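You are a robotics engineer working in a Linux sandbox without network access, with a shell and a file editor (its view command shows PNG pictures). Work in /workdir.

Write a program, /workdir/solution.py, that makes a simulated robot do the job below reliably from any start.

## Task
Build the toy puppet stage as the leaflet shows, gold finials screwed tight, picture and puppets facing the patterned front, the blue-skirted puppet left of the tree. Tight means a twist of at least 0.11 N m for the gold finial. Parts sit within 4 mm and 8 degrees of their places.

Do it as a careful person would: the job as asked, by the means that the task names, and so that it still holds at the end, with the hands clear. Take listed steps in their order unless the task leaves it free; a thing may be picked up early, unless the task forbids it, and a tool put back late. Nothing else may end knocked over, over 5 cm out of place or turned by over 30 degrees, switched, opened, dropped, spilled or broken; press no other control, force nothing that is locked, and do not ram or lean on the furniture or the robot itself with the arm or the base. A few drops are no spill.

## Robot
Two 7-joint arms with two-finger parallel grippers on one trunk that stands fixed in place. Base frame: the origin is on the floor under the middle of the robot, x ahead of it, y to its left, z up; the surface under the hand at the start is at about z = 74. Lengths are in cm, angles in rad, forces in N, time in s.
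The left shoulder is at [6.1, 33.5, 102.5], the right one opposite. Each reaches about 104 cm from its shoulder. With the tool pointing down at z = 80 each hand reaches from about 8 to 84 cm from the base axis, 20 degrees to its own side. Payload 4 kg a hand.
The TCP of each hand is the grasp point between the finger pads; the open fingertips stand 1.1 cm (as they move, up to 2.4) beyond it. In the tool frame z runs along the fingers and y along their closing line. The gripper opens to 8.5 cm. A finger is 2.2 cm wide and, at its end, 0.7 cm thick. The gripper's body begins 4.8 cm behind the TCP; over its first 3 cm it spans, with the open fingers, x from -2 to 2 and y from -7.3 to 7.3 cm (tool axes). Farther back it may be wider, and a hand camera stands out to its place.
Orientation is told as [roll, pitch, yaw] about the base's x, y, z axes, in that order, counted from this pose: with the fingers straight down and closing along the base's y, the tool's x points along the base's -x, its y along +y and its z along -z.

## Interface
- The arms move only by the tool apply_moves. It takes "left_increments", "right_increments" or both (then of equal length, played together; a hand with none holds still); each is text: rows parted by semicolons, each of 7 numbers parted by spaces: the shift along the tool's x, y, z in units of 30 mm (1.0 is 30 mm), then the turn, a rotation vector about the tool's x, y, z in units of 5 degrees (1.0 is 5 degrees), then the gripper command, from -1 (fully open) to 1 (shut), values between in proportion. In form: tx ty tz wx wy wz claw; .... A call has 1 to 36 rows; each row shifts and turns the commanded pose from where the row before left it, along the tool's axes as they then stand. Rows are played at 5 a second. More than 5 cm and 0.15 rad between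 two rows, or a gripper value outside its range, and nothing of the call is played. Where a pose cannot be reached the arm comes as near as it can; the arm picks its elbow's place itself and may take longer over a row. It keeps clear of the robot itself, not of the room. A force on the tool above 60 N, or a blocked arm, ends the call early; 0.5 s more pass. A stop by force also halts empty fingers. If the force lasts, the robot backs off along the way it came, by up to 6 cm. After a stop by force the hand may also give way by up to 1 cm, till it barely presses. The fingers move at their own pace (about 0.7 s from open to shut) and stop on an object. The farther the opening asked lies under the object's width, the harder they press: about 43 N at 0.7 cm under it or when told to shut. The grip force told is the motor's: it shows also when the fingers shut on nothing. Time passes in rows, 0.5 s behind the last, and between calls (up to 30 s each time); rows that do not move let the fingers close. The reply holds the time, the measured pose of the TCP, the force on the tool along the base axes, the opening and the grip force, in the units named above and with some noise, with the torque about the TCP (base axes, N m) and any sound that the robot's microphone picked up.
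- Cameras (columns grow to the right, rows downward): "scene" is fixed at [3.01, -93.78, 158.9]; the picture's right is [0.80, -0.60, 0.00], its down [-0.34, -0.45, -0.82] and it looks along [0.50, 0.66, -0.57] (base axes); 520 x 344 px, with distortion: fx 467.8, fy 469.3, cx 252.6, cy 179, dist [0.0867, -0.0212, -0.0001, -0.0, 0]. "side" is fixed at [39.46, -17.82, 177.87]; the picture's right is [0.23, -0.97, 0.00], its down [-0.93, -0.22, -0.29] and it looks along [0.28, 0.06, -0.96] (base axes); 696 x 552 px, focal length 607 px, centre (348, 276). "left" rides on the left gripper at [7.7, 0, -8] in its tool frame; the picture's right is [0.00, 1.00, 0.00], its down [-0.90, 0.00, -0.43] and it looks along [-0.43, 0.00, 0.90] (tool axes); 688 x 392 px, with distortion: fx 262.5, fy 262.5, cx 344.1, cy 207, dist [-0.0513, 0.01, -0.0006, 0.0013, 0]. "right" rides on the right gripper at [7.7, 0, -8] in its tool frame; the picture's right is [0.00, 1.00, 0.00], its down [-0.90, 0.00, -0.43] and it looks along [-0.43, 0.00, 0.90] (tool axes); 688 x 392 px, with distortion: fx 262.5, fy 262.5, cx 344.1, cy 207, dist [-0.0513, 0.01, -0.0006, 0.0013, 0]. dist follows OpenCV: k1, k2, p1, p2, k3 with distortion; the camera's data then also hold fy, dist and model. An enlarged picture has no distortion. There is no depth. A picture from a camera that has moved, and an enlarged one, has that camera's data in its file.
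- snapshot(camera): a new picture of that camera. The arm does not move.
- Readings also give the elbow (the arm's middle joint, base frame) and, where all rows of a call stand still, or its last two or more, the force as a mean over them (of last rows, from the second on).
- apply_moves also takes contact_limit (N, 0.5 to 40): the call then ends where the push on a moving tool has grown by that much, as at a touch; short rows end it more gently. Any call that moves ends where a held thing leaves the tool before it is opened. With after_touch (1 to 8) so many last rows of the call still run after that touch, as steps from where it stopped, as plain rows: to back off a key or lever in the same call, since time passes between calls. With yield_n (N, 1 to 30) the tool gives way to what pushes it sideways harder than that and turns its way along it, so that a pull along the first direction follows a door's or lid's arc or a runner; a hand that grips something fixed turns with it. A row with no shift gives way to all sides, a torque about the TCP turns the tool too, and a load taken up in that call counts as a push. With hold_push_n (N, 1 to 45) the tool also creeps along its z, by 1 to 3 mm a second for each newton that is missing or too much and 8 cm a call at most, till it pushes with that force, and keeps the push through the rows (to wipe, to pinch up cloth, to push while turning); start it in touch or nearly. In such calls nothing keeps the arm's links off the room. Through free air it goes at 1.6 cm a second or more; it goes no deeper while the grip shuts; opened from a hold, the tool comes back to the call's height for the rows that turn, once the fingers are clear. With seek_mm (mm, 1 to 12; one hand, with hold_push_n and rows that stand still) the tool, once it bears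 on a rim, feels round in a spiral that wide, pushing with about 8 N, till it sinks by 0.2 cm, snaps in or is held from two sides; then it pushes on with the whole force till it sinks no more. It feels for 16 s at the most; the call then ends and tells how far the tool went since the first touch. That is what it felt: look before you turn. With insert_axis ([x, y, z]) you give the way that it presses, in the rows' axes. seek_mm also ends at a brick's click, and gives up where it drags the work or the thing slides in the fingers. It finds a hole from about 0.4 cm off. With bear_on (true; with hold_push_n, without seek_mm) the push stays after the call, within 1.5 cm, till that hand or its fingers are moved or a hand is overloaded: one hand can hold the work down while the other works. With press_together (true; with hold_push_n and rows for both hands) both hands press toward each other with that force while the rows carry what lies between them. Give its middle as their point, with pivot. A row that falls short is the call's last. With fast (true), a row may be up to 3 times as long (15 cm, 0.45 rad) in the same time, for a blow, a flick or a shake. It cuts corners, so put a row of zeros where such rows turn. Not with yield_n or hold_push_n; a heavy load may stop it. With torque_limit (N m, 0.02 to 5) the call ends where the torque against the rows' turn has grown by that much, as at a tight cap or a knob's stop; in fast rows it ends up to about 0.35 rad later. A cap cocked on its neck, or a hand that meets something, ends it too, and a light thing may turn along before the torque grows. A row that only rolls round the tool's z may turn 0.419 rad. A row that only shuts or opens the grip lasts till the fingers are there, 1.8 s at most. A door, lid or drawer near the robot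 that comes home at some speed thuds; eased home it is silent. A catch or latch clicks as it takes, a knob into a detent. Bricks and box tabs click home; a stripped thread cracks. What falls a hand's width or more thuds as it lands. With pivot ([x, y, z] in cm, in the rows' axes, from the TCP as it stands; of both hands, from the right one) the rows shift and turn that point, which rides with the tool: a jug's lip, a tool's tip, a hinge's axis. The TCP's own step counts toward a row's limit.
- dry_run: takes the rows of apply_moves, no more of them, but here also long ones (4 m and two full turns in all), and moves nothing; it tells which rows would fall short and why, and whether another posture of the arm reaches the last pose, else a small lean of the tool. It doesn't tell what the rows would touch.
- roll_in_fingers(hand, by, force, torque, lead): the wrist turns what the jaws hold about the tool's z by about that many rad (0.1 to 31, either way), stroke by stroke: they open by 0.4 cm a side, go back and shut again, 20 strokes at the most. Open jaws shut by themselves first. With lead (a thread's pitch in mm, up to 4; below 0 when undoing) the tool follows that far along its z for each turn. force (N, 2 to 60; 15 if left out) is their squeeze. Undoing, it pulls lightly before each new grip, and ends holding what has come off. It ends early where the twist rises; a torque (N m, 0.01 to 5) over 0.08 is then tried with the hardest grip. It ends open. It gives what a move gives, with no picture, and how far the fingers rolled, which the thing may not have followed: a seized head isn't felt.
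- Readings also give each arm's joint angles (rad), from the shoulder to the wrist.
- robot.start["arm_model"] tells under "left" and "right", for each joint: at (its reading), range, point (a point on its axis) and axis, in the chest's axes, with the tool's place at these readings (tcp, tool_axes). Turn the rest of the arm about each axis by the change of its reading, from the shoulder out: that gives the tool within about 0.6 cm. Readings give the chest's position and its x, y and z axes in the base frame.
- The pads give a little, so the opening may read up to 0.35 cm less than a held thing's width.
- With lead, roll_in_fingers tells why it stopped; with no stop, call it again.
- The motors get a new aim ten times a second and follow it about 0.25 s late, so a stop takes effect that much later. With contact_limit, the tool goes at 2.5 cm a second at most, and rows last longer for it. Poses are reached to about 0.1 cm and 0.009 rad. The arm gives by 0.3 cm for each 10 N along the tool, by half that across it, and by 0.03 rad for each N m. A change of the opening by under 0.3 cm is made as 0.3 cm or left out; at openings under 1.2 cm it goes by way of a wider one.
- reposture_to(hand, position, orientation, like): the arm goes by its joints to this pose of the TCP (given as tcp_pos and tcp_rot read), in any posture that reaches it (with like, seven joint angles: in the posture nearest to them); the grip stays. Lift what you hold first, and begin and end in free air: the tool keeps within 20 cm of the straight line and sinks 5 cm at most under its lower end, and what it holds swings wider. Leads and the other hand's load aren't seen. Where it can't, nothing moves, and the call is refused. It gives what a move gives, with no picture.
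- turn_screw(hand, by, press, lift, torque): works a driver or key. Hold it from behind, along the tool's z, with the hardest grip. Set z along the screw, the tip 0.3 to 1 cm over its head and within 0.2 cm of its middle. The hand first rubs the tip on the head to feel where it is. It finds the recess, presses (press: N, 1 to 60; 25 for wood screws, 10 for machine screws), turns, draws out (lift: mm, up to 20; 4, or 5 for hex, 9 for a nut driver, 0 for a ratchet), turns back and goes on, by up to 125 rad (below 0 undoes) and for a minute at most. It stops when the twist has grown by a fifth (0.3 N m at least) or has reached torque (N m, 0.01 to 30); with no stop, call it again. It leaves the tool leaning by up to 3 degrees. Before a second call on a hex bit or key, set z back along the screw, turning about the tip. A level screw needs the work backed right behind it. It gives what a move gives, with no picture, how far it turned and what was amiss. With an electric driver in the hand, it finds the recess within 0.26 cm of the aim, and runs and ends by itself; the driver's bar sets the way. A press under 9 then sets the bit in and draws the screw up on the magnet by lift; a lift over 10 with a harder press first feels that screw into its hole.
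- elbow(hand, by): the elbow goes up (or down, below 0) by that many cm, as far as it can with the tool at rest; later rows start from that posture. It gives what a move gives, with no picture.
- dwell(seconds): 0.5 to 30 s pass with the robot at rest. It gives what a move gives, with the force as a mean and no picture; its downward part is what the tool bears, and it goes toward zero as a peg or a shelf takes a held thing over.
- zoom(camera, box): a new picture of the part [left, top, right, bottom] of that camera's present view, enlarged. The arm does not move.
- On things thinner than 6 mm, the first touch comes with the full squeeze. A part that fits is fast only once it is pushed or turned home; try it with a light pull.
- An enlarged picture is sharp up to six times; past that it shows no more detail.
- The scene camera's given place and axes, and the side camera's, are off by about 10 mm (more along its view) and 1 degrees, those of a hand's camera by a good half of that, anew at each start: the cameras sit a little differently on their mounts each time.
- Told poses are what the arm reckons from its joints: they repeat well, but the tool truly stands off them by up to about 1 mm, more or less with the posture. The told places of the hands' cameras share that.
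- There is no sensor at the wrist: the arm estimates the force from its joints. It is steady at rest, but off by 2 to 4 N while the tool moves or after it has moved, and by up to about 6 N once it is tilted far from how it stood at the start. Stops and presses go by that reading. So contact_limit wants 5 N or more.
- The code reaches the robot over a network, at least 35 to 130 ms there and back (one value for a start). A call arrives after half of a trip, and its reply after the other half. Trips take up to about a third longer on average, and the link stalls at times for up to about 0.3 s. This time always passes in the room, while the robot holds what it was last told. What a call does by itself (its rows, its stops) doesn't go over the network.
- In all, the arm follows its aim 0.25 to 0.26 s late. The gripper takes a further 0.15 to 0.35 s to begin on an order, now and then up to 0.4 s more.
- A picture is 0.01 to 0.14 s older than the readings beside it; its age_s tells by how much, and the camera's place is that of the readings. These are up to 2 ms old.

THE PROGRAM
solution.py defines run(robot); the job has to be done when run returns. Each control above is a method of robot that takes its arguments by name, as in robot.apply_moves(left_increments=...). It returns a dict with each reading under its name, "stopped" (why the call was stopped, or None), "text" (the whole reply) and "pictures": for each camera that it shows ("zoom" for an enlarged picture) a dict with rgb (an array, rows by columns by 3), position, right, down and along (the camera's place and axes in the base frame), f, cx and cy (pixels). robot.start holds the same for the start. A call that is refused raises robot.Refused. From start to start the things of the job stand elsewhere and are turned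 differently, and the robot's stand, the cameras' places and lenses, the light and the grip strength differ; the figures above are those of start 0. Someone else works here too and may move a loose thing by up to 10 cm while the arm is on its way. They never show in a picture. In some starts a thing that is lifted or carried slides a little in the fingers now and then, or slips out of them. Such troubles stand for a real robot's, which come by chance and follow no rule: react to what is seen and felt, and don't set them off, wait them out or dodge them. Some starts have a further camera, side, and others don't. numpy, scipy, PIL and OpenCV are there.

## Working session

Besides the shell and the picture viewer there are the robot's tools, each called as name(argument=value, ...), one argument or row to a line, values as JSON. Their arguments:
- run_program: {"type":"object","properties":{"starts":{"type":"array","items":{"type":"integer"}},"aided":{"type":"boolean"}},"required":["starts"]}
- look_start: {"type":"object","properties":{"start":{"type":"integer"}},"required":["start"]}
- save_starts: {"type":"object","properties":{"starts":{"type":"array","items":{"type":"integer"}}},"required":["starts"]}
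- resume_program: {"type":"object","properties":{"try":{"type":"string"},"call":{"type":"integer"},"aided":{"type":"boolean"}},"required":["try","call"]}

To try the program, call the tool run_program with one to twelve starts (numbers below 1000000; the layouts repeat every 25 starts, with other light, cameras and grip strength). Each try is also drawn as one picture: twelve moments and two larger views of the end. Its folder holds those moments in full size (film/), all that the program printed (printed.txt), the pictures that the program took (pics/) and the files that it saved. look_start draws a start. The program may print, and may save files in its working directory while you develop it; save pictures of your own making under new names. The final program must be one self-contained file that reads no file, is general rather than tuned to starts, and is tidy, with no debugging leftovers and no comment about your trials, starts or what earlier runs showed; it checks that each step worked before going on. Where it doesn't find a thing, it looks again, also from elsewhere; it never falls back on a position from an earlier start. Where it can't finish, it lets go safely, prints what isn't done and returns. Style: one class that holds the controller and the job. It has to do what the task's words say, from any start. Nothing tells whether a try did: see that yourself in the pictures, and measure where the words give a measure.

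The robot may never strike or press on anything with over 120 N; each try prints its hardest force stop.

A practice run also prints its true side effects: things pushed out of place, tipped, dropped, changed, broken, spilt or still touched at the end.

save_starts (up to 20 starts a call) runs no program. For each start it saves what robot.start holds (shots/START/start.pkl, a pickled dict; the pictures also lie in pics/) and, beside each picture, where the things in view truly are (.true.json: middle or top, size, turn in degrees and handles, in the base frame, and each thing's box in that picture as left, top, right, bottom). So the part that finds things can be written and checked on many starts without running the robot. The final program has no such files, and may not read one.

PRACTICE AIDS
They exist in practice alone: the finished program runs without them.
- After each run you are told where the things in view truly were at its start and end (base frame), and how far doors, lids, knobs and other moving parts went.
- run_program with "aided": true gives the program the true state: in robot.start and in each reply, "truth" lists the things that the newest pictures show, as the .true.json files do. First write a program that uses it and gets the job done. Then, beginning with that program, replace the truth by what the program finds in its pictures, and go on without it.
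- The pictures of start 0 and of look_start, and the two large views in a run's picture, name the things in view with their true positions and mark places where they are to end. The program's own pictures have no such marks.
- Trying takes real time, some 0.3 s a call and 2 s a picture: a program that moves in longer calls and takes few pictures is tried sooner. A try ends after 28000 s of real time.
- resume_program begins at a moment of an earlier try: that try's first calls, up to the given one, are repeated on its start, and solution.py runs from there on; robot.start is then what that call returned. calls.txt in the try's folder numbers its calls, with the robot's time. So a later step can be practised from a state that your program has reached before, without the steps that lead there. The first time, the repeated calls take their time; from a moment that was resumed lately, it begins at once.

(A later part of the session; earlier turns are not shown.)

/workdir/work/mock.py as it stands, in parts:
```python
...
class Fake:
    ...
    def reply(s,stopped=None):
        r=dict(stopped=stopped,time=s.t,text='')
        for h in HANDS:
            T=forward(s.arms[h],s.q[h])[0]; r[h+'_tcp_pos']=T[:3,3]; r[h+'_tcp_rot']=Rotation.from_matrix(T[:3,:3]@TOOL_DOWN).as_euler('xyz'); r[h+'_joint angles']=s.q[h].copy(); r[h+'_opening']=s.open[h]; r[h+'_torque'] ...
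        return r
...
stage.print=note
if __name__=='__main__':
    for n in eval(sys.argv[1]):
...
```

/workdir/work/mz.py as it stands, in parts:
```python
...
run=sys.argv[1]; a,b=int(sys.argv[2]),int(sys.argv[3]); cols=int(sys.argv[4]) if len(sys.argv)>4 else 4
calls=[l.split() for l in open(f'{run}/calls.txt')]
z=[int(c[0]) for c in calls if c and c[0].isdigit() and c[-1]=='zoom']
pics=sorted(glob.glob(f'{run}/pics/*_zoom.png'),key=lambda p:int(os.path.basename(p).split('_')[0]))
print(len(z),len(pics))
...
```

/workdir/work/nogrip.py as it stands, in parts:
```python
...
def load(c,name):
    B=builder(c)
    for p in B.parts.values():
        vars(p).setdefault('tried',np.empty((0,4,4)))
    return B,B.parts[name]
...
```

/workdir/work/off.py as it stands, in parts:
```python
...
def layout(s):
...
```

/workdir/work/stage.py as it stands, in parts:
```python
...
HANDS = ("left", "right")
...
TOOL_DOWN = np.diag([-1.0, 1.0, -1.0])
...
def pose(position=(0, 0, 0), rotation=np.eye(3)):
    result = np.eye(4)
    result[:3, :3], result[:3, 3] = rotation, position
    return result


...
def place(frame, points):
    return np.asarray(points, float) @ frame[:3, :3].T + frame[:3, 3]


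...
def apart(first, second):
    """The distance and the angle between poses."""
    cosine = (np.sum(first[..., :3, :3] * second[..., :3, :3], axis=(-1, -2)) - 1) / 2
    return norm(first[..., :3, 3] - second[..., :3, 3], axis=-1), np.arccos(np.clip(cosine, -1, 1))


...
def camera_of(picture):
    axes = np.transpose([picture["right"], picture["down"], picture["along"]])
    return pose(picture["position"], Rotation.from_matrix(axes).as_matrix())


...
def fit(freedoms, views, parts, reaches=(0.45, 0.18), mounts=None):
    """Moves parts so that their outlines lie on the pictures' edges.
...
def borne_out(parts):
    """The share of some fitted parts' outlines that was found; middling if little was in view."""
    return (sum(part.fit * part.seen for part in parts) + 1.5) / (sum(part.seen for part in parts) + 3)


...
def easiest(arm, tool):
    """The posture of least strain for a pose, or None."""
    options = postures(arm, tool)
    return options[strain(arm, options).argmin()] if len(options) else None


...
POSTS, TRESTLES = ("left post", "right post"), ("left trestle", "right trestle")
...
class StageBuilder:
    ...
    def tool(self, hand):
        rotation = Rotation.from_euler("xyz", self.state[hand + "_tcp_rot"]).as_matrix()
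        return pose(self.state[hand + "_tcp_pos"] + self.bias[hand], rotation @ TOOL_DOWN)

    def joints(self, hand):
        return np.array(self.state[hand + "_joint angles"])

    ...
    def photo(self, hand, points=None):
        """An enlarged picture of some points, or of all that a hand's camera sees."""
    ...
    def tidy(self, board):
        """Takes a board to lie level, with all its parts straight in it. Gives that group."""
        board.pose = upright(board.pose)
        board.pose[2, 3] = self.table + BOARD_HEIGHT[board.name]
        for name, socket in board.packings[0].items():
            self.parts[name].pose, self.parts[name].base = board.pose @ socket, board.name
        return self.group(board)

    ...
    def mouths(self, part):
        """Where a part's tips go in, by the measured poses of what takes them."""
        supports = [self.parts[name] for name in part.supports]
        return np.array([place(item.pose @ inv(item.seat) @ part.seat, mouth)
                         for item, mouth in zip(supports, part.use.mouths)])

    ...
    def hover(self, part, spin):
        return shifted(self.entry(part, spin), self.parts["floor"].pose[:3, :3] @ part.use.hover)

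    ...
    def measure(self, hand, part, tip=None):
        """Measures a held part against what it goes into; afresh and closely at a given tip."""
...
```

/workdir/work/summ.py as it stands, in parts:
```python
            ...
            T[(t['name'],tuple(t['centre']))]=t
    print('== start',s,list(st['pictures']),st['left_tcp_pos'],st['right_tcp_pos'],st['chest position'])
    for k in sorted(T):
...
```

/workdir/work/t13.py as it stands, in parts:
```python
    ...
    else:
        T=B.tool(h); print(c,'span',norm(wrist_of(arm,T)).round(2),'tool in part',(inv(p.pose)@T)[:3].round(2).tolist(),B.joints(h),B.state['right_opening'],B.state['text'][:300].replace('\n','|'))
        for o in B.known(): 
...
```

```bash
cd /workdir/work; cat lay.py; sed -n 140,205p src/e_plan.py; grep -n "def borne_out" -A10 src/c_seeing.py; grep -n "^def fit" -A62 src/c_seeing.py
```

```text
from mock import *
class Lay(Mock):
    def enter(s,hand,part):
        if not getattr(part,'laid',0):
            part.laid=1; t=time.process_time(); old=part.haunts[0]
            s.retreat(hand); keep=s.forget; s.forget=lambda p:None
            try:
                s.lay_down(hand,part); print('  laid',part.name,hand,place(part.pose,part.form.middle).round(1),'tilt %.0f'%np.degrees(np.arccos(np.clip(part.pose[2,2],-1,1))),'home' if apart(old,part.pose)[0]<1 else '','%.1fs'%(time.process_time()-t),flush=True)
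            finally: s.forget=keep
            part.pose=shifted(part.pose,.5*Z); part.fallen=apart(old,part.pose)[0]>1
            if not part.fallen: part.pose=old
            raise RuntimeError('again')
        super().enter(hand,part)
for n in eval(sys.argv[1]):
    m=Lay(n); m.build(); print(n,sum(p.done for p in m.parts.values()),flush=True)


def toppled(tilt, axis=Y, rolls=1, about_axis=Z):
    return [turn(np.radians(tilt) * axis) @ turn(k * 2 * np.pi / rolls * about_axis)
            for k in range(rolls)]


def fallen(rests, *handles):
    """The turns in which a fallen part may rest, and its handles: closing line, width and points.
    A round part has no closing line of its own."""
    return Record(rests=rests, handles=[(closing, width, np.array(point, float))
                                        for closing, width, points in handles for point in points])


def heights(*levels):
    return [level * Z for level in levels]


FALLEN_PUPPET = fallen(toppled(93, rolls=8), (None, 1.85, heights(6.7)), (None, 2.55, heights(1.1)))
FALLEN = {
    "post": fallen(toppled(90, rolls=4), *((closing, 2.0, heights(7.5, 10, 5, 12.5, 2.5))
                                           for closing in (X, Y))),
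    "backdrop": fallen(toppled(0) + [rest for tilt in (30, 50, 90) for rest in toppled(tilt, rolls=2)],
                       (X, 0.5, [*both_ends(10, 7.4), *both_ends(10, 12.8), *both_ends(10, 2)])),
    "gable": fallen(toppled(0) + toppled(92), (Z, 1.6, both_ends(10.3, 0.8) + both_ends(12, 0.8))),
    "finial": fallen(toppled(0) + toppled(90) + toppled(128), (None, 2.5, heights(0.9))),
    "trestle": fallen(toppled(90, X) + toppled(90) + toppled(180) + toppled(0),
                      (X, 4.4, heights(1.6)), (Y, 1.4, heights(1.2))),
    "trunk": fallen(toppled(0, rolls=8, about_axis=Y), *(
        (turn(roll * Y) @ X, width, [0 * Y, *both_ends(3.5, 0), *both_ends(7, 0)])
        for roll, width in ((0, 3.3), (0.7, 3.3), (-0.7, 3.3), (np.pi / 2, 2.8)))),
    "tree": fallen(toppled(90), (Y, 5.6, heights(2.9)), (X, 0.6, [*both_ends(1.5, 3), 6.5 * Z])),
    "blue puppet": FALLEN_PUPPET, "red puppet": FALLEN_PUPPET,
}

# The leaflet's steps: name, kind, place and turn on the floor, and what each tip goes into.
HALF_TURN = turn(np.pi * Z)
POSTS, TRESTLES = ("left post", "right post"), ("left trestle", "right trestle")
FINIALS = ("left finial", "right finial")
STEPS = [
    ("right post", "post", pose((POST_AT[0], -POST_AT[1], 0)), ["floor"]),
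    ("left post", "post", pose((*POST_AT, 0), HALF_TURN), ["floor"]),
    ("backdrop", "backdrop", pose((POST_AT[0], 0, 0)), POSTS),
    ("gable", "gable", pose((POST_AT[0], 0, 15)), POSTS),
    ("right finial", "finial", pose((STUD_AT[0], -STUD_AT[1], 16.6)), ["right post"]),
    ("left finial", "finial", pose((*STUD_AT, 16.6)), ["left post"]),
    ("right trestle", "trestle", pose((TRESTLE_AT[0], -TRESTLE_AT[1], 0)), ["floor"]),
    ("left trestle", "trestle", pose((*TRESTLE_AT, 0)), ["floor"]),
    ("trunk", "trunk", pose((TRESTLE_AT[0], 0, 3.3)), TRESTLES),
    ("tree", "tree", pose((TRESTLE_AT[0], 0, 4.7)), ["trunk"]),
    ("blue puppet", "blue puppet", pose((TRESTLE_AT[0], FIGURE_STEP, 4.7)), ["trunk"]),
    ("red puppet", "red puppet", pose((TRESTLE_AT[0], -FIGURE_STEP, 4.7)), ["trunk"]),
]

# Where parts stand in their holders. The three figures may take their sockets in any order.
FIGURES = ("tree", "red puppet", "blue puppet")
FIGURE_SOCKETS = [pose((-4.75, y, 0)) for y in (9, 0.5, -8)]
PACKINGS = {
    "floor": [{}],
    "post holder": [{"right post": pose((5.5, -5, 0)), "left post": pose((5.5, 5, 0), HALF_TURN),
                     "right trestle": pose((-4.5, -5, 0)), "left trestle": pose((-4.5, 5, 0))}],
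    "figure holder": [{"backdrop": pose((5.95, 0, -1.8)), **dict(zip(order, FIGURE_SOCKETS))}
                      for order in itertools.permutations(FIGURES)],
}

# Room that the hands keep out of, from the floor's foot: the wall, and the cabinet with its fan.
373:def borne_out(parts):
374-    """The share of some fitted parts' outlines that was found; middling if little was in view."""
375-    return (sum(part.fit * part.seen for part in parts) + 1.5) / (sum(part.seen for part in parts) + 3)
376-
377-
378-def trial(part, frame, spreads, views, parts, reaches):
379-    """A copy of a part, fitted from a guessed pose and given a score by outline and colours."""
380-    guess = Record(**{**vars(part), "pose": frame})
381-    others = [item for item in parts if item is not part]
382-    fit([([guess], *spreads)], [Record(**vars(view)) for view in views], others + [guess], reaches)
383-    looks = [template(part.form, guess.pose, view) for view in views]
302:def fit(freedoms, views, parts, reaches=(0.45, 0.18), mounts=None):
303-    """Moves parts so that their outlines lie on the pictures' edges.
304-
305-    `freedoms` holds (group, frame, spreads): how far a group of parts may move together along
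306-    and about the frame's axes. Each picture may be a little off by itself; with `mounts`, the
307-    cameras' places on the hands are fitted too. A part's `fit` tells how much of its visible
308-    outline was found, and its `seen` how long that outline is.
309-    """
310-    groups, frames, spreads = (list(column) for column in zip(*freedoms))
311-    member = {part.name: [any(other is part for other in group) for group in groups]
312-              for part in parts}
313-    moving = [part for part in parts if any(member[part.name])]
314-    spreads += [(0.08,) * 3 + (0.0015,) * 3] * len(views)
315-    spreads += [(0.7,) * 3 + (0.015,) * 3] * (2 if mounts else 0)
316-    stiffness = np.ravel(spreads) ** -2.0
317-    moved = np.zeros(len(stiffness))
318-    for part in moving:
319-        part.fit = part.seen = 0.0
320-    for reach in reaches:
321-        edges = []
322-        for (v, view), (p, part) in itertools.product(enumerate(views), enumerate(moving)):
323-            edge = outline(part, view, parts) if in_view(part, view) else None
324-            if edge and len(edge.points):
325-                find_edges(view, edge, reach)
326-                slopes = np.zeros((len(edge.points), len(spreads), 6))
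327-                for g in np.flatnonzero(member[part.name]):
328-                    slopes[:, g] = leverage(frames[g], edge)
329-                slopes[:, len(groups) + v] = -leverage(view.pose, edge)
330-                if mounts:
331-                    slopes[:, HANDS.index(view.hand) - 2] = slopes[:, len(groups) + v]
332-                worth = edge.length * 2 / (1 + edge.length.sum() / 8)
333-                edges.append((slopes.reshape(len(slopes), -1), edge.offset, edge.strength,
334-                              edge.noise, edge.length, worth, np.full(len(slopes), p)))
335-        if not edges:
336-            return
337-        slopes, offset, strength, noise, length, worth, owner = map(np.concatenate, zip(*edges))
338-        step = np.zeros(len(stiffness))
339-        for blur in np.r_[reach * 0.6 * 0.72 ** np.arange(8), 0, 0]:
340-            width = np.hypot(blur, 1.5 * noise)[:, None]
341-            odds = strength * np.exp(-0.5 * ((offset - (slopes @ step)[:, None]) / width) ** 2)
342-            found = odds.sum(1) / (odds.sum(1) + 0.1)
343-            target = (odds * offset).sum(1) / (odds.sum(1) + 1e-12)
344-            weighted = slopes.T * (found * worth / (noise ** 2 + (blur / 3) ** 2))
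345-            step = np.linalg.solve(weighted @ slopes + np.diag(stiffness),
346-                                   weighted @ target - stiffness * moved)
347-        moved += step
348-        steps = step.reshape(-1, 6)
349-        for g, group in enumerate(groups):
350-            change = frames[g] @ nudge(steps[g]) @ inv(frames[g])
351-            frames[g] = change @ frames[g]
352-            for part in group:
353-                part.pose = change @ part.pose
354-        for p, part in enumerate(moving):
355-            part.seen = length[owner == p].sum()
356-            part.fit = (found * length)[owner == p].sum() / (part.seen + 1)
357-        for v, view in enumerate(views):
358-            shared = steps[HANDS.index(view.hand) - 2] if mounts else 0
359-            view.pose = view.pose @ nudge(steps[len(groups) + v] + shared)
360-        for k, hand in enumerate(HANDS if mounts else ()):
361-            mounts[hand] = mounts[hand] @ nudge(steps[k - 2])
362-
363-
364-def fluting(view, finial):
```

```bash
cd /workdir/work; export OMP_NUM_THREADS=1 OPENBLAS_NUM_THREADS=1; (python3 mock.py "[12,0]" v > m0.txt &  python3 mock.py "[7,21]" v > m1.txt; wait); cat m0.txt | head -60; grep -c "watch" m0.txt m1.txt; grep "False doubt" m0.txt m1.txt; ls *.py | tr '\n' ' '; cat off.py | head -60
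```

```text
right post    left  cost  0.0 at [-0.5  0.  10. ] z [ 0.71 -0.   -0.71] cam [-0.7  0.  -0.7]  0.0s
left post     left  cost  0.0 at [ 0.5  0.  10. ] z [ 0.71 -0.   -0.71] cam [ 0.7 -0.   0.7]  0.0s
      watch right az -135 el 29 d 40 seen 0.75 own 0  2.9s cpu 0.3 True doubt 4.7
      watch right az  -75 el 43 d 30 seen 0.67 own 1  3.5s cpu 0.2 True doubt 1.5
      watch right az -135 el 29 d 40 seen 0.75 own 1  3.5s cpu 1.3 True doubt 1.5
backdrop      right cost  2.7 at [ 0.   3.3 11.3] z [-0.    0.34 -0.94] cam [-0.   0.9  0.3]  0.1s
      watch left az  165 el 14 d 30 seen 0.50 own 0  4.4s cpu 0.3 True doubt 6.3
      watch left az   75 el 29 d 52 seen 0.50 own 1  4.6s cpu 0.1 True doubt 1.4
      watch left az  165 el 29 d 30 seen 1.00 own 1  4.2s cpu 0.5 True doubt 1.3
      watch left az  135 el 14 d 30 seen 1.00 own 1  2.8s cpu 0.3 True doubt 1.4
gable         right cost  1.3 at [ 0.  -0.3  4.6] z [ 0.    0.34 -0.94] cam [0.  0.9 0.3]  0.0s
      watch left az  135 el 29 d 30 seen 0.75 own 0  6.2s cpu 0.4 True doubt 4.7
      watch left az  180 el 14 d 30 seen 0.75 own 1  3.0s cpu 0.1 True doubt 1.8
      watch left az  135 el 14 d 30 seen 0.67 own 1  2.4s cpu 0.2 True doubt 1.9
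      watch left az  120 el 14 d 30 seen 0.83 own 1  2.6s cpu 0.2 True doubt 1.5
right finial  right cost  1.0 at [-0.4  0.   3. ] z [ 0.26 -0.   -0.97] cam [-1.   0.  -0.3]  0.1s
      watch left az   90 el 43 d 30 seen 0.67 own 1  3.8s cpu 0.2 True doubt 1.2
      stroke right n 31 z [ 0.  0. -1.] 0.2s
left finial   left  cost  2.0 at [0.9 0.  3. ] z [-0.5   0.   -0.87] cam [-0.9  0.   0.5]  0.8s
      watch right az  -90 el 29 d 30 seen 0.67 own 0  5.5s cpu 0.4 True doubt 4.7
      watch right az  165 el 14 d 30 seen 0.33 own 1  5.1s cpu 0.4 True doubt 1.4
      watch right az  -90 el 29 d 30 seen 0.67 own 0  5.1s cpu 0.4 True doubt 4.7
      watch right az  165 el 14 d 30 seen 0.33 own 1  5.1s cpu 0.6 True doubt 1.4
      stroke left n 16 z [ 0.5   0.   -0.87] 0.3s
right trestle left  cost  2.0 at [-0.6  0.   3.3] z [ 0.5  -0.   -0.87] cam [-0.9  0.  -0.5]  0.1s
      watch right az -105 el 29 d 30 seen 0.75 own 0  3.1s cpu 0.4 True doubt 4.7
      watch right az -135 el 14 d 30 seen 0.75 own 1  6.3s cpu 0.5 True doubt 2.3
      watch right az  -75 el 29 d 30 seen 0.67 own 2  4.1s cpu 0.2 True doubt 1.4
      watch right az -135 el 14 d 30 seen 0.75 own 1  4.1s cpu 0.4 True doubt 1.5
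left trestle  left  cost  1.0 at [-0.3  0.   3.3] z [ 0.26 -0.   -0.97] cam [-1.   0.  -0.3]  0.1s
      watch right az -105 el 14 d 40 seen 0.83 own 0  2.9s cpu 0.3 True doubt 6.3
      watch right az -135 el 43 d 40 seen 0.58 own 1  3.7s cpu 0.3 True doubt 1.9
      watch right az -105 el 14 d 40 seen 0.83 own 1  3.7s cpu 0.2 True doubt 1.9
trunk         right cost  0.0 at [-0.2  0.   1.5] z [ 0.14  0.   -0.99] cam [-0.  1.  0.]  0.1s
      watch left az  165 el 29 d 40 seen 0.50 own 0  3.9s cpu 0.3 True doubt 4.7
      watch left az  135 el 29 d 40 seen 0.42 own 1  2.3s cpu 0.2 True doubt 2.5
      watch left az  135 el 29 d 40 seen 0.42 own 2  0.0s cpu 0.1 False doubt 2.2
      watch left az  165 el 43 d 40 seen 0.50 own 1  3.7s cpu 0.2 True doubt 2.2
      watch left az  165 el 14 d 30 seen 0.50 own 2  3.3s cpu 0.1 True doubt 1.8
      watch left az  135 el 29 d 30 seen 0.83 own 0  3.1s cpu 0.4 True doubt 4.7
      watch left az   60 el 43 d 30 seen 0.67 own 1  3.7s cpu 0.5 True doubt 1.4
tree          right cost  0.0 at [0.  0.  6.2] z [ 0.  0. -1.] cam [0. 1. 0.]  0.0s
      watch left az  165 el 14 d 30 seen 1.00 own 1  3.9s cpu 0.3 True doubt 1.3
blue puppet   right cost  0.0 at [0.  0.  7.8] z [ 0.  0. -1.] cam [1. 0. 0.]  0.0s
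      watch left az   90 el 29 d 30 seen 0.83 own 1  5.5s cpu 0.4 True doubt 1.4
      watch left az  150 el 29 d 30 seen 0.83 own 1  5.3s cpu 0.2 True doubt 1.6
red puppet    right cost  0.0 at [0.  0.  7.8] z [ 0.  0. -1.] cam [1. 0. 0.]  0.0s
      watch left az -180 el 29 d 30 seen 0.75 own 1  3.7s cpu 0.4 True doubt 1.8
      watch left az  105 el 29 d 30 seen 0.75 own 1  7.3s cpu 0.8 True doubt 1.4
12 sim 1124 s, calls 426 pics 279 cpu 25 strain 3.3 elbows 7 reps 0 12  
right post    left  cost  0.0 at [-0.5  0.  10. ] z [ 0.71 -0.   -0.71] cam [-0.7  0.  -0.7]  0.0s
left post     left  cost  0.0 at [ 0.5  0.  10. ] z [ 0.71 -0.   -0.71] cam [ 0.7 -0.   0.7]  0.0s
      watch right az -135 el 29 d 40 seen 0.75 own 0  2.7s cpu 0.3 True doubt 4.7
      watch right az  -75 el 43 d 30 seen 0.67 own 1  4.3s cpu 0.2 True doubt 1.5
      watch right az -135 el 29 d 40 seen 0.75 own 1  3.5s cpu 1.1 True doubt 1.5
backdrop      right cost  2.5 at [ 0.   1.2 12.6] z [-0.    0.5  -0.87] cam [-0.   0.9  0.5]  0.2s
      watch left az  180 el 14 d 30 seen 0.83 own 0  4.6s cpu 0.2 True doubt 6.3
      watch left az   75 el 29 d 52 seen 0.50 own 1  5.0s cpu 0.2 True doubt 1.4
      watch left az  165 el 29 d 30 seen 1.00 own 1  3.6s cpu 0.4 True doubt 1.3
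gable         right cost  1.3 at [ 0.  -0.3  4.6] z [ 0.    0.34 -0.94] cam [0.  0.9 0.3]  0.0s
m0.txt:72
m1.txt:67
m0.txt:      watch left az  135 el 29 d 40 seen 0.42 own 2  0.0s cpu 0.1 False doubt 2.2
m0.txt:      watch left az  135 el 29 d 40 seen 0.42 own 2  0.0s cpu 0.1 False doubt 2.2
m1.txt:      watch left az  150 el 29 d 40 seen 0.42 own 1  0.0s cpu 0.1 False doubt 4.6
m1.txt:      watch left az  151 el 29 d 42 seen 0.42 own 1  0.0s cpu 0.1 False doubt 4.6
m1.txt:      watch left az  150 el 14 d 30 seen 0.33 own 2  0.0s cpu 0.1 False doubt 2.3
m1.txt:      watch left az  165 el 29 d 40 seen 0.50 own 2  0.0s cpu 0.1 False doubt 2.2
m1.txt:      watch left az  135 el 29 d 30 seen 0.33 own 2  0.0s cpu 0.1 False doubt 2.2
arm.py cal0.py dev.py devrun.py droptest.py ed.py entries.py exa.py fall.py final_053.py final_055.py full_wrapper.py lay.py lay2.py lean.py mock.py mont.py mz.py nogrip.py off.py ov.py picmap.py resid.py rum.py slides.py stage.py stress.py summ.py t.py t1.py t10.py t11.py t12.py t13.py t14.py t15.py t16.py t17.py t18.py t19.py t2.py t20.py t21.py t22.py t23.py t24.py t25.py t26.py t27.py t28.py t29.py t3.py t30.py t31.py t32.py t4.py t5.py t6.py t7.py t8.py t9.py tight.py unw.py why.py x_torque.py """offline helpers"""
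import pickle,json,time,sys
from stage import *
np.set_printoptions(precision=3,suppress=True,linewidth=160)
KIND={'stage floor':('floor',1.2),'grooved stage post':('post',-8.05),'black trestle':('trestle',-1.25),'painted backdrop':('backdrop',-7.4),'carved gable':('gable',-2.7),'green banana trunk':('trunk',0),'blue-skirted little puppet':('blue puppet',-3.5),'red-faced little puppet':('red puppet',-3.5),'leaf-shaped tree':('tree',-3.8),'gold finial':('finial',-1.45),'figure holder':('figure holder',1.1),'post holder':('post holder',1.1)}
def true_parts(things):
    out=[]
    for t in things:
        if t['name'] in KIND:
            k,dz=KIND[t['name']]; T=pose(np.array(t['centre'])+dz*Z,turn(np.radians(t['yaw']+90)*Z))
            if k=='post': T=T@pose((0,0,0),turn(np.pi*Z))
            if k in('finial','gable'): T[2,3]=t['foot_top_z'][0]
            if k in('post','trestle'): T[2,3]=t['foot_top_z'][0]+1.7
            out.append(Record(name=k,kind=k,form=SHAPES[k],pose=T,fit=0,tilt=t['tilt']))
    return out
def layout(s):
    import glob
    seen=[];
    for f in glob.glob('/workdir/shots/%d/pics/*.true.json'%(s%25)):
        for t in json.load(open(f))['things']:
            if not any(t['name']==u['name'] and t['centre']==u['centre'] for u in seen): seen.append(t)
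    P=true_parts(seen); by=lambda k:[p for p in P if p.kind==k]
    if not by('post holder'):
        T=by('trestle')[0].pose.copy(); T[:3,3]=np.mean([p.pose[:3,3] for p in by('post')+by('trestle')],0); T=T@pose(-.5*X); P.append(Record(name='post holder',kind='post holder',form=SHAPES['post holder'],pose=T,fit=0))
    if not by('figure holder'):
        T=by('backdrop')[0].pose@pose((-6,0,1.8)); P.append(Record(name='figure holder',kind='figure holder',form=SHAPES['figure holder'],pose=T,fit=0))
    return sorted(P,key=lambda p:(list(SHAPES).index(p.kind),p.pose[1,3]))
def mkview(p,hand,grey=None,opening=(8.5,8.5),delta=None):
    rgb=p['rgb']
    if 'dist' in p: rgb=cv2.undistort(rgb,np.array([[p['f'],0,p['cx']],[0,p['f'],p['cy']],[0,0,1]]),np.array(p['dist']))
    R=Rotation.from_matrix(np.c_[p['right'],p['down'],p['along']]).as_matrix()
    v=Record(hand=hand,pose=pose(p['position'],R),f=p['f'],cx=p['cx'],cy=p['cy'],maps=None,rgb=rgb)
    if delta is not None: v.pose=v.pose@nudge(delta)
    balls=[]
    for h,w in zip(HANDS,opening):
        b=hand_balls(w); b[:,:3]=place(pose(*p['tcp'][h]),b[:,:3]); balls.append(b)
    v.cover=robot_cover(v,np.vstack(balls),rgb.shape[:2])
    if grey is None:
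        r,c,s=pixels(v,grid(np.arange(52,80,1),np.arange(-50,35,1),[74])); px=rgb[r[s],c[s]].astype(float)
        sat=np.ptp(np.log(px+10),axis=1); grey=np.median(px[sat<np.median(sat)],0)
    v.grey=grey; v.image=(rgb/grey).astype(np.float32); return v
def draw(v,parts,allparts=None,scale=1,cover=False):
    im=cv2.resize(v.rgb[...,::-1],None,fx=scale,fy=scale,interpolation=cv2.INTER_CUBIC)
    if cover:
        m=cv2.resize(np.isfinite(v.cover).astype(np.uint8),None,fx=scale,fy=scale); cv2.drawContours(im,cv2.findContours(m,cv2.RETR_LIST,cv2.CHAIN_APPROX_NONE)[0],-1,(255,0,255),1)
    for p in parts:
        l=outline(p,v,allparts or parts); c,r,_=project(v,l.points)
        for a,b in zip(c,r): cv2.circle(im,(int(((a+.5)*scale-.5)*16),int(((b+.5)*scale-.5)*16)),14,(255,255,0),-1,cv2.LINE_AA,4)
    return im[::-1,::-1].copy() if v.pose[2,1]>0 or (abs(v.pose[2,1])<.3 and v.pose[0,1]>0) else im
def sheet(ims,cols,out='m.png'):
    H=max(i.shape[0] for i in ims); W=max(i.shape[1] for i in ims); ims=[np.pad(i,((0,H-i.shape[0]),(0,W-i.shape[1]),(0,0))) for i in ims]
    while len(ims)%cols: ims.append(ims[0]*0)
    cv2.imwrite('/workdir/work/'+out,np.vstack([np.hstack(ims[i:i+cols]) for i in range(0,len(ims),cols)]))
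L=lambda f:pickle.load(open('/workdir/runs/'+f+'.pkl','rb'))
import glob
def ckpt(name):
    return Record(**pickle.load(open(sorted(glob.glob('/workdir/runs/'+name+'*'))[0],'rb')))
def loadview(run,n):
    v=Record(**pickle.load(open('/workdir/runs/%s/views/%03d.pkl'%(run,n),'rb')),maps=None); v.rgb=cv2.imdecode(v.jpg,1)
    v.cover=cv2.resize(np.float32(v.cover),v.rgb.shape[1::-1],interpolation=cv2.INTER_NEAREST); v.image=np.float32(v.rgb/v.grey); return v
```

```bash
cd /workdir/work; export OMP_NUM_THREADS=1 OPENBLAS_NUM_THREADS=1; cat > rep.py <<'EOF'
"""offline replay of the backdrop's measurements from a run's pictures"""
import os
from mock import Fake
from off import *
import stage, importlib
importlib.reload(stage)
from stage import *
from PIL import Image
def zooms(run):
    calls=[l.split() for l in open(f'{run}/calls.txt')]
    z=[int(c[0]) for c in calls if c and c[0].isdigit() and c[-1]=='zoom']
    pics=sorted(glob.glob(f'{run}/pics/*_zoom.png'),key=lambda p:int(os.path.basename(p).split('_')[0]))
    return [Record(call=c,file=p,j=json.load(open(p[:-3]+'json'))) for c,p in zip(z,pics)]
class R(StageBuilder):
    def __init__(s,n):
        super().__init__(Fake(n%25)); s.state=s.robot.reply(); s.bias={h:np.zeros(3) for h in HANDS}
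    def put(s,hand,z):
        T=camera_of(z.j)@inv(s.lenses[hand].mount); s.state[hand+'_tcp_pos']=T[:3,3]; s.state[hand+'_tcp_rot']=Rotation.from_matrix(T[:3,:3]@TOOL_DOWN).as_euler('xyz')
        q=easiest(s.arms[hand],T)
        if q is not None: s.state[hand+'_joint angles']=q
    def view(s,hand,z):
        s.put(hand,z); s.pic={**z.j,'rgb':np.array(Image.open(z.file).convert('RGB'))}; return s.photo(hand)
    def call(s,control,**k): return {'pictures':{'zoom':s.pic}}
    def sightings(s,hand,part,tip): return s.next
def replay(run,n,upto=9):
    Zs=zooms(run); b=R(n); floor=b.parts['floor']; floor.pose=[p.pose for p in layout(n) if p.kind=='floor'][0]
    b.view('left',Zs[0]); b.view('right',Zs[1])
    # calibration pictures: 2 from the lookouts, then three of each hand
    k=next(i for i in range(2,30) if norm(np.subtract(Zs[i].j['position'],Zs[0].j['position']))>1 and norm(np.subtract(Zs[i].j['position'],Zs[1].j['position']))>1)
    views=[b.view('left',Zs[k-2]),b.view('right',Zs[k-1])]
    views+=[b.view('left',z) for z in Zs[k:k+3]]; b.state['left_tcp_pos']=np.array([40,60,130.]); b.state['left_joint angles']=easiest(b.arms['left'],pose((45,45,115),TOOL_DOWN))
    views+=[b.view('right',z) for z in Zs[k+3:k+6]]
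    for reaches in ((1.6,1.,.5),(.4,.2)): fit([([floor],floor.pose,(1,1,.1,.001,.001,.06))],views,[floor],reaches,b.mounts)
    b.table=floor.pose[2,3]-2.4
    for name in POSTS: floor.packings[0][name]=b.parts[name].seat
    b.tidy(floor); part=b.parts['backdrop']
    def holder(z):
        p=place(inv(floor.pose),np.array(z.j['position'])); r=floor.pose[:3,:3].T@z.j['right']
        return abs(r[0])>.97 and -1<p[0]<6 and 10<p[2]<48 and abs(p[1])<20
    first=next(i for i,z in enumerate(Zs) if i>30 and holder(z) and z.j['position'][2]>floor.pose[2,3]+28 and z.call>110)
    groups=[]
    for prev,z in zip(Zs[first-1:],Zs[first:]):
        if holder(z) and (z.call>prev.call+1 or not holder(prev) or not groups): groups.append([])
        groups[-1].append(z)
    b.held['right']=part; b.state['right_opening']=.4; b.state['left_opening']=8.5; part.spin=0
    b.put('right',groups[0][0]); part.pose=b.hover(part,0); T=inv(part.pose)@b.tool('right')
    part.grip=min(part.use.grips,key=lambda g:np.dot(apart(g.pose,T),(1,10))); part.in_hand=inv(b.tool('right'))@part.pose
    z0=b.tool('right')[2,3]
    for m,g in enumerate(groups[:upto]):
        b.put('right',g[0]); part.pose=b.tool('right')@part.in_hand; low=b.tool('right')[2,3]<z0-8
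        wholes,details=[],[]; left=[z for z in g if not holder(z)]
        if left: b.put('left',left[0])
        for i,z in enumerate(g):
            v=b.view('right' if holder(z) else 'left',z)
            (wholes if i==0 or not holder(z) and (i+1==len(g) or g[i+1].call>z.call+1) else details).append(v)
        b.next=wholes,details; afresh=(m==0 or m%2==1) and not low; err=''
        try: b.measure('right',part,0 if afresh else None)
        except RuntimeError as e: err=str(e)
        M=b.mouths(part); off=(M-place(part.pose,part.use.tips))@floor.pose[:3,:3]
        print('  %d call %d %s n%d spread %5.2f  L %s R %s fits %.2f %s lefts %d %s'%(m,g[0].call,'A' if afresh else '-',len(g),norm(M[0]-M[1])-23.34,off[0].round(2),off[1].round(2),part.fit,[round(float(borne_out([b.parts[p]])),2) for p in POSTS],len({tuple(np.round(z.j['position'])) for z in left}),err),flush=True)
        if low: break
if __name__=='__main__':
    for run in sys.argv[1:]:
        print(run)
        try: replay(run,int(run.split('start')[-1]))
        except Exception as e: print('  ??',repr(e))
EOF
time python3 rep.py ../runs/055_start812 ../runs/055_start813
```

```text
   TROUBLE note() got an unexpected keyword argument 'flush' replay<<module>
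   TROUBLE note() got an unexpected keyword argument 'flush' replay<<module>
real	0m4.856s
user	0m3.932s
sys	0m0.253s
```

```bash
cd /workdir/work; export OMP_NUM_THREADS=1 OPENBLAS_NUM_THREADS=1; sed -i 's/^from PIL import Image$/from PIL import Image\nfrom builtins import print/' rep.py; time python3 rep.py ../runs/055_start812 ../runs/055_start813
```

```text
../runs/055_start812
  0 call 150 A n4 spread  0.09  L [ 3.51  0.09 -0.79] R [ 3.52  0.26 -1.07] fits 0.84 [0.65, 0.74] lefts 1 
  1 call 159 A n7 spread  0.11  L [-0.04 -0.13 -1.35] R [-0.09  0.   -0.48] fits 0.83 [0.76, 0.76] lefts 2 
  2 call 172 - n4 spread  0.05  L [ 0.   -0.12 -0.38] R [-0.09  0.07  0.56] fits 0.78 [0.63, 0.77] lefts 1 
  3 call 177 A n4 spread  0.02  L [ 0.01  0.05 -0.4 ] R [-0.08  0.27  0.61] fits 0.78 [0.64, 0.76] lefts 1 
  4 call 185 - n4 spread  0.63  L [-0.04  0.02 -0.2 ] R [-0.11 -0.53  2.66] fits 0.71 [0.69, 0.75] lefts 1 
  5 call 191 A n4 spread  0.30  L [-0.02 -0.41 -0.38] R [ 0.06 -0.47  0.62] fits 0.79 [0.7, 0.77] lefts 1 
  6 call 200 - n4 spread  0.38  L [ 0.01 -0.16  0.42] R [-0.03 -0.3   1.48] fits 0.80 [0.64, 0.77] lefts 1 
  7 call 211 - n3 spread  1.32  L [ 0.13  0.08 13.87] R [-0.3  -0.97 14.14] fits 0.83 [0.34, 0.59] lefts 1 
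../runs/055_start813
  0 call 148 A n9 spread  0.12  L [ 3.68  0.14 -0.98] R [ 3.51  0.28 -1.05] fits 0.85 [0.77, 0.78] lefts 3 
  1 call 164 A n8 spread  0.09  L [-0.07 -0.15 -1.27] R [-0.14  0.   -0.36] fits 0.81 [0.77, 0.77] lefts 2 
  2 call 180 - n5 spread  0.09  L [ 0.06 -0.17 -0.43] R [ 0.1  -0.02  0.46] fits 0.82 [0.76, 0.74] lefts 1 
  3 call 186 A n5 spread  0.10  L [ 0.04 -0.03 -0.44] R [0.06 0.1  0.61] fits 0.82 [0.76, 0.74] lefts 1 
  4 call 197 - n5 spread  0.19  L [-0.06  0.01  0.53] R [0.06 0.05 1.56] fits 0.81 [0.76, 0.74] lefts 1 
  5 call 208 - n5 spread  0.14  L [-0.09 -0.02 15.04] R [-0.01  0.1  15.05] fits 0.80 [0.67, 0.73] lefts 1 
real	0m12.730s
user	0m12.096s
sys	0m0.280s
```

```bash
cd /workdir/work; export OMP_NUM_THREADS=1 OPENBLAS_NUM_THREADS=1; (python3 rep.py ../runs/053_start8* > m0.txt & python3 rep.py ../runs/055_start81[4-9] ../runs/055_start82* > m1.txt; wait); cat m0.txt m1.txt | grep -v " A n" | cut -c1-130
```

```text
../runs/053_start800
  2 call 172 - n5 spread  0.06  L [-0.04 -0.17 -0.44] R [0.08 0.02 0.46] fits 0.80 [0.71, 0.71] lefts 1 
  4 call 186 - n5 spread  0.15  L [ 0.01 -0.03  0.52] R [0.03 0.06 1.52] fits 0.80 [0.71, 0.7] lefts 1 
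  5 call 197 - n4 spread  0.09  L [ 0.03 -0.06 15.03] R [ 0.05  0.12 15.01] fits 0.79 [0.6, 0.7] lefts 1 
../runs/053_start801
  2 call 178 - n5 spread  0.06  L [ 0.05 -0.17 -0.35] R [-0.04  0.01  0.53] fits 0.76 [0.73, 0.73] lefts 1 
  4 call 191 - n5 spread  0.19  L [0.01 0.02 0.57] R [-0.06  0.07  1.67] fits 0.76 [0.74, 0.73] lefts 1 
  5 call 202 - n5 spread  0.15  L [-0.07  0.05 15.04] R [-0.05  0.16 15.02] fits 0.75 [0.71, 0.59] lefts 1 
../runs/053_start802
  2 call 174 - n5 spread  0.43  L [-0.04  0.17 -0.29] R [ 0.01  0.   -0.03] fits 0.84 [0.76, 0.81] lefts 1 
  4 call 191 - n5 spread  0.07  L [-0.09 -0.2  -0.47] R [-0.02 -0.03  0.51] fits 0.82 [0.78, 0.69] lefts 1 
  6 call 205 - n5 spread  0.15  L [-0.07 -0.02  0.48] R [-0.03  0.07  1.5 ] fits 0.82 [0.77, 0.68] lefts 1 
  7 call 216 - n5 spread  0.17  L [-0.06 -0.01 15.05] R [-0.08  0.07 15.06] fits 0.79 [0.68, 0.69] lefts 1 
../runs/053_start803
  2 call 167 - n4 spread  0.21  L [ 0.03 -0.12 -0.74] R [ 0.02 -0.1   0.48] fits 0.81 [0.76, 0.76] lefts 1 
  4 call 184 - n5 spread  0.26  L [-0.01  0.05  0.58] R [-0.01  0.03  1.51] fits 0.83 [0.75, 0.77] lefts 1 
  5 call 195 - n4 spread  0.15  L [ 0.05 -0.02 15.01] R [ 0.05  0.1  15.01] fits 0.85 [0.7, 0.61] lefts 1 
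../runs/053_start804
  2 call 171 - n4 spread  0.18  L [ 0.03 -0.17 -0.48] R [-0.03 -0.11  0.51] fits 0.79 [0.71, 0.74] lefts 1 
  4 call 183 - n4 spread  0.16  L [-0.04 -0.02  0.51] R [-0.03  0.06  1.48] fits 0.77 [0.69, 0.73] lefts 1 
  5 call 193 - n3 spread  0.15  L [-0.04 -0.05 15.02] R [-0.    0.06 15.05] fits 0.82 [0.72, 0.62] lefts 1 
../runs/053_start805
  2 call 172 - n5 spread  0.01  L [-0.11 -0.32 -0.37] R [-0.01 -0.09  0.53] fits 0.83 [0.75, 0.73] lefts 1 
  4 call 189 - n5 spread  0.26  L [ 0.03 -0.06 -0.03] R [-0.12 -0.1   1.43] fits 0.83 [0.74, 0.72] lefts 1 
  6 call 207 - n5 spread  0.39  L [ 0.05  0.02 -0.03] R [ 0.12 -0.15  1.33] fits 0.83 [0.74, 0.75] lefts 1 
  8 call 224 - n5 spread  0.18  L [-0.02  0.02  0.6 ] R [-0.11  0.09  1.52] fits 0.82 [0.74, 0.73] lefts 1 
../runs/053_start806
  2 call 169 - n4 spread  0.13  L [ 0.06 -0.19 -0.37] R [ 0.01 -0.07  0.5 ] fits 0.80 [0.77, 0.71] lefts 1 
  4 call 184 - n4 spread  0.16  L [-0.03 -0.02  0.53] R [-0.03  0.07  1.41] fits 0.79 [0.68, 0.76] lefts 1 
  5 call 195 - n4 spread  0.13  L [-0.09 -0.09 15.01] R [-0.08  0.04 15.01] fits 0.82 [0.67, 0.66] lefts 1 
../runs/053_start807
  2 call 167 - n4 spread  0.50  L [ 0.05  0.32 -0.14] R [-0.01  0.08 -0.04] fits 0.81 [0.79, 0.59] lefts 1 
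  4 call 185 - n3 spread  0.10  L [ 0.02 -0.02 -0.49] R [-0.07  0.12  0.51] fits 0.80 [0.71, 0.78] lefts 1 
  6 call 205 - n4 spread  0.04  L [-0.07  0.17  0.54] R [-0.    0.36  1.5 ] fits 0.85 [0.74, 0.8] lefts 1 
  7 call 215 - n2 spread  0.16  L [-0.04  0.05 15.06] R [ 0.02  0.15 15.01] fits 0.83 [0.73, 0.59] lefts 1 
../runs/053_start808
  2 call 162 - n5 spread  0.24  L [-0.01 -0.11 -0.63] R [ 0.14 -0.12  0.45] fits 0.74 [0.67, 0.74] lefts 1 
  4 call 181 - n5 spread  0.35  L [ 0.06 -0.03  0.51] R [ 0.25 -0.15  1.56] fits 0.71 [0.7, 0.71] lefts 1 
  5 call 192 - n3 spread  0.29  L [ 0.02  0.06 15.  ] R [ 0.16  0.03 15.05] fits 0.69 [0.71, 0.51] lefts 1 
../runs/053_start809
  2 call 169 - n5 spread  0.04  L [ 0.08 -0.19 -0.41] R [0.01 0.02 0.54] fits 0.82 [0.76, 0.73] lefts 1 
  4 call 182 - n5 spread  0.11  L [-0.05 -0.04  0.56] R [-0.04  0.09  1.49] fits 0.82 [0.77, 0.72] lefts 1 
  5 call 193 - n3 spread  0.12  L [ 0.06 -0.09 15.02] R [ 0.    0.04 15.04] fits 0.84 [0.65, 0.71] lefts 1 
../runs/053_start810
  2 call 170 - n4 spread  0.11  L [-0.1  -0.17 -0.4 ] R [ 0.   -0.04  0.54] fits 0.86 [0.76, 0.76] lefts 1 
  4 call 185 - n4 spread  0.55  L [-0.06  0.   -0.1 ] R [-0.01 -0.36  1.68] fits 0.80 [0.69, 0.77] lefts 1 
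  6 call 203 - n3 spread  0.17  L [-0.04 -0.09  0.48] R [-0.04 -0.04  1.68] fits 0.86 [0.7, 0.76] lefts 1 
  7 call 212 - n3 spread  0.18  L [-0.01 -0.01 15.03] R [ 0.09  0.07 15.01] fits 0.75 [0.65, 0.59] lefts 1 
../runs/053_start811
  2 call 161 - n5 spread  0.04  L [ 0.07 -0.19 -0.36] R [-0.02  0.01  0.52] fits 0.82 [0.78, 0.78] lefts 1 
  4 call 177 - n5 spread  0.12  L [ 0.04 -0.05 -0.01] R [-0.06  0.04  1.44] fits 0.82 [0.79, 0.77] lefts 1 
  6 call 192 - n4 spread  0.29  L [-0.02  0.03 -0.01] R [-0.02 -0.04  1.37] fits 0.82 [0.79, 0.76] lefts 1 
  8 call 210 - n4 spread  0.26  L [-0.15  0.03 -0.01] R [-0.05 -0.01  1.43] fits 0.81 [0.79, 0.76] lefts 1 
../runs/055_start814
  2 call 171 - n5 spread  0.04  L [-0.04 -0.26 -0.61] R [ 0.08 -0.06  0.4 ] fits 0.80 [0.74, 0.72] lefts 1 
  4 call 186 - n5 spread  0.11  L [ 0.03 -0.06  0.46] R [0.09 0.06 1.45] fits 0.81 [0.76, 0.73] lefts 1 
  5 call 197 - n4 spread  0.10  L [-0.02 -0.03 15.03] R [ 0.04  0.13 15.07] fits 0.77 [0.65, 0.7] lefts 1 
../runs/055_start815
  2 call 175 - n5 spread  0.04  L [ 0.11 -0.22 -0.32] R [ 0.12 -0.01  0.47] fits 0.83 [0.78, 0.74] lefts 1 
  4 call 193 - n5 spread  0.20  L [0.   0.03 0.53] R [0.01 0.07 1.52] fits 0.83 [0.77, 0.73] lefts 1 
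  5 call 204 - n4 spread  0.13  L [-0.02 -0.02 15.02] R [ 0.05  0.11 15.02] fits 0.81 [0.75, 0.73] lefts 1 
../runs/055_start816
  2 call 177 - n5 spread  0.04  L [-0.06 -0.23 -0.62] R [-0.12 -0.04  0.46] fits 0.82 [0.72, 0.71] lefts 1 
  4 call 192 - n3 spread  0.21  L [-0.06  0.02  0.66] R [-0.1   0.06  1.55] fits 0.81 [0.68, 0.74] lefts 1 
  5 call 201 - n3 spread  0.20  L [ 0.01 -0.1  15.02] R [ 0.02 -0.04 15.11] fits 0.78 [0.68, 0.59] lefts 1 
../runs/055_start817
  2 call 162 - n4 spread  0.07  L [ 0.06 -0.23 -0.56] R [ 0.08 -0.06  0.44] fits 0.81 [0.77, 0.78] lefts 1 
  4 call 179 - n4 spread  0.31  L [ 0.02  0.01 -0.01] R [ 0.02 -0.08  1.43] fits 0.79 [0.72, 0.79] lefts 1 
  6 call 195 - n3 spread  0.15  L [-0.05 -0.06  0.4 ] R [0.02 0.04 1.23] fits 0.84 [0.76, 0.72] lefts 1 
  7 call 204 - n3 spread  0.12  L [-0.08 -0.07 15.05] R [ 0.05  0.07 15.1 ] fits 0.82 [0.72, 0.69] lefts 1 
../runs/055_start818
  2 call 179 - n5 spread  0.07  L [ 0.1  -0.16 -0.55] R [-0.03  0.    0.54] fits 0.80 [0.76, 0.7] lefts 1 
  4 call 192 - n5 spread  0.12  L [ 0.01 -0.04  0.49] R [-0.01  0.08  1.6 ] fits 0.79 [0.76, 0.7] lefts 1 
  5 call 203 - n3 spread  0.11  L [-0.06 -0.06 15.03] R [ 0.04  0.09 15.02] fits 0.75 [0.7, 0.66] lefts 1 
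../runs/055_start819
  2 call 172 - n5 spread  0.17  L [ 0.09 -0.05 -0.47] R [-0.06  0.02  0.54] fits 0.81 [0.73, 0.7] lefts 1 
  4 call 186 - n5 spread  0.18  L [0.04 0.02 0.53] R [0.04 0.09 1.5 ] fits 0.81 [0.73, 0.71] lefts 1 
  5 call 197 - n3 spread  0.16  L [ 0.04 -0.11 15.02] R [ 0.05 -0.01 15.02] fits 0.81 [0.64, 0.69] lefts 1 
../runs/055_start820
  2 call 165 - n5 spread -0.01  L [ 0.22 -0.35 -0.52] R [ 0.04 -0.1   0.5 ] fits 0.83 [0.71, 0.77] lefts 1 
  4 call 180 - n6 spread  0.18  L [-0.05 -0.04  0.04] R [-0.07  0.01  1.36] fits 0.83 [0.75, 0.78] lefts 1 
  6 call 196 - n6 spread -0.01  L [ 0.02 -0.01  0.47] R [0.01 0.25 1.26] fits 0.83 [0.74, 0.76] lefts 1 
  7 call 208 - n2 spread  0.11  L [-0.03 -0.11 14.86] R [ 0.    0.04 15.12] fits 0.80 [0.76, 0.58] lefts 1 
../runs/055_start821
  2 call 181 - n5 spread  0.62  L [ 0.16  0.37 -0.18] R [ 0.07  0.02 -0.02] fits 0.82 [0.77, 0.74] lefts 1 
  4 call 198 - n4 spread  0.19  L [ 0.13 -0.18 -0.33] R [ 0.09 -0.15  1.06] fits 0.76 [0.63, 0.77] lefts 1 
  6 call 214 - n4 spread  0.14  L [ 0.   -0.03  0.51] R [0.02 0.06 1.61] fits 0.80 [0.68, 0.78] lefts 1 
  7 call 224 - n3 spread  0.20  L [-0.1  -0.07 14.96] R [-0.03 -0.   15.01] fits 0.82 [0.7, 0.65] lefts 1 
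../runs/055_start822
  2 call 170 - n5 spread  0.06  L [-0.04 -0.42 -0.19] R [-0.02 -0.26  1.21] fits 0.76 [0.73, 0.7] lefts 2 
  4 call 185 - n5 spread  0.18  L [-0.    0.02  0.5 ] R [-0.08  0.08  1.6 ] fits 0.78 [0.74, 0.71] lefts 2 
  5 call 196 - n4 spread  0.11  L [-0.04 -0.06 15.05] R [-0.01  0.09 15.03] fits 0.69 [0.61, 0.67] lefts 2 
../runs/055_start823
  2 call 172 - n5 spread  0.08  L [ 0.06 -0.17 -0.93] R [-0.   -0.02  0.34] fits 0.79 [0.73, 0.71] lefts 1 
  4 call 190 - n5 spread  0.21  L [0.02 0.03 0.48] R [-0.01  0.06  1.57] fits 0.80 [0.74, 0.71] lefts 1 
  5 call 201 - n4 spread  0.16  L [-0.04 -0.04 15.02] R [-0.11  0.06 15.1 ] fits 0.74 [0.63, 0.68] lefts 1 
```

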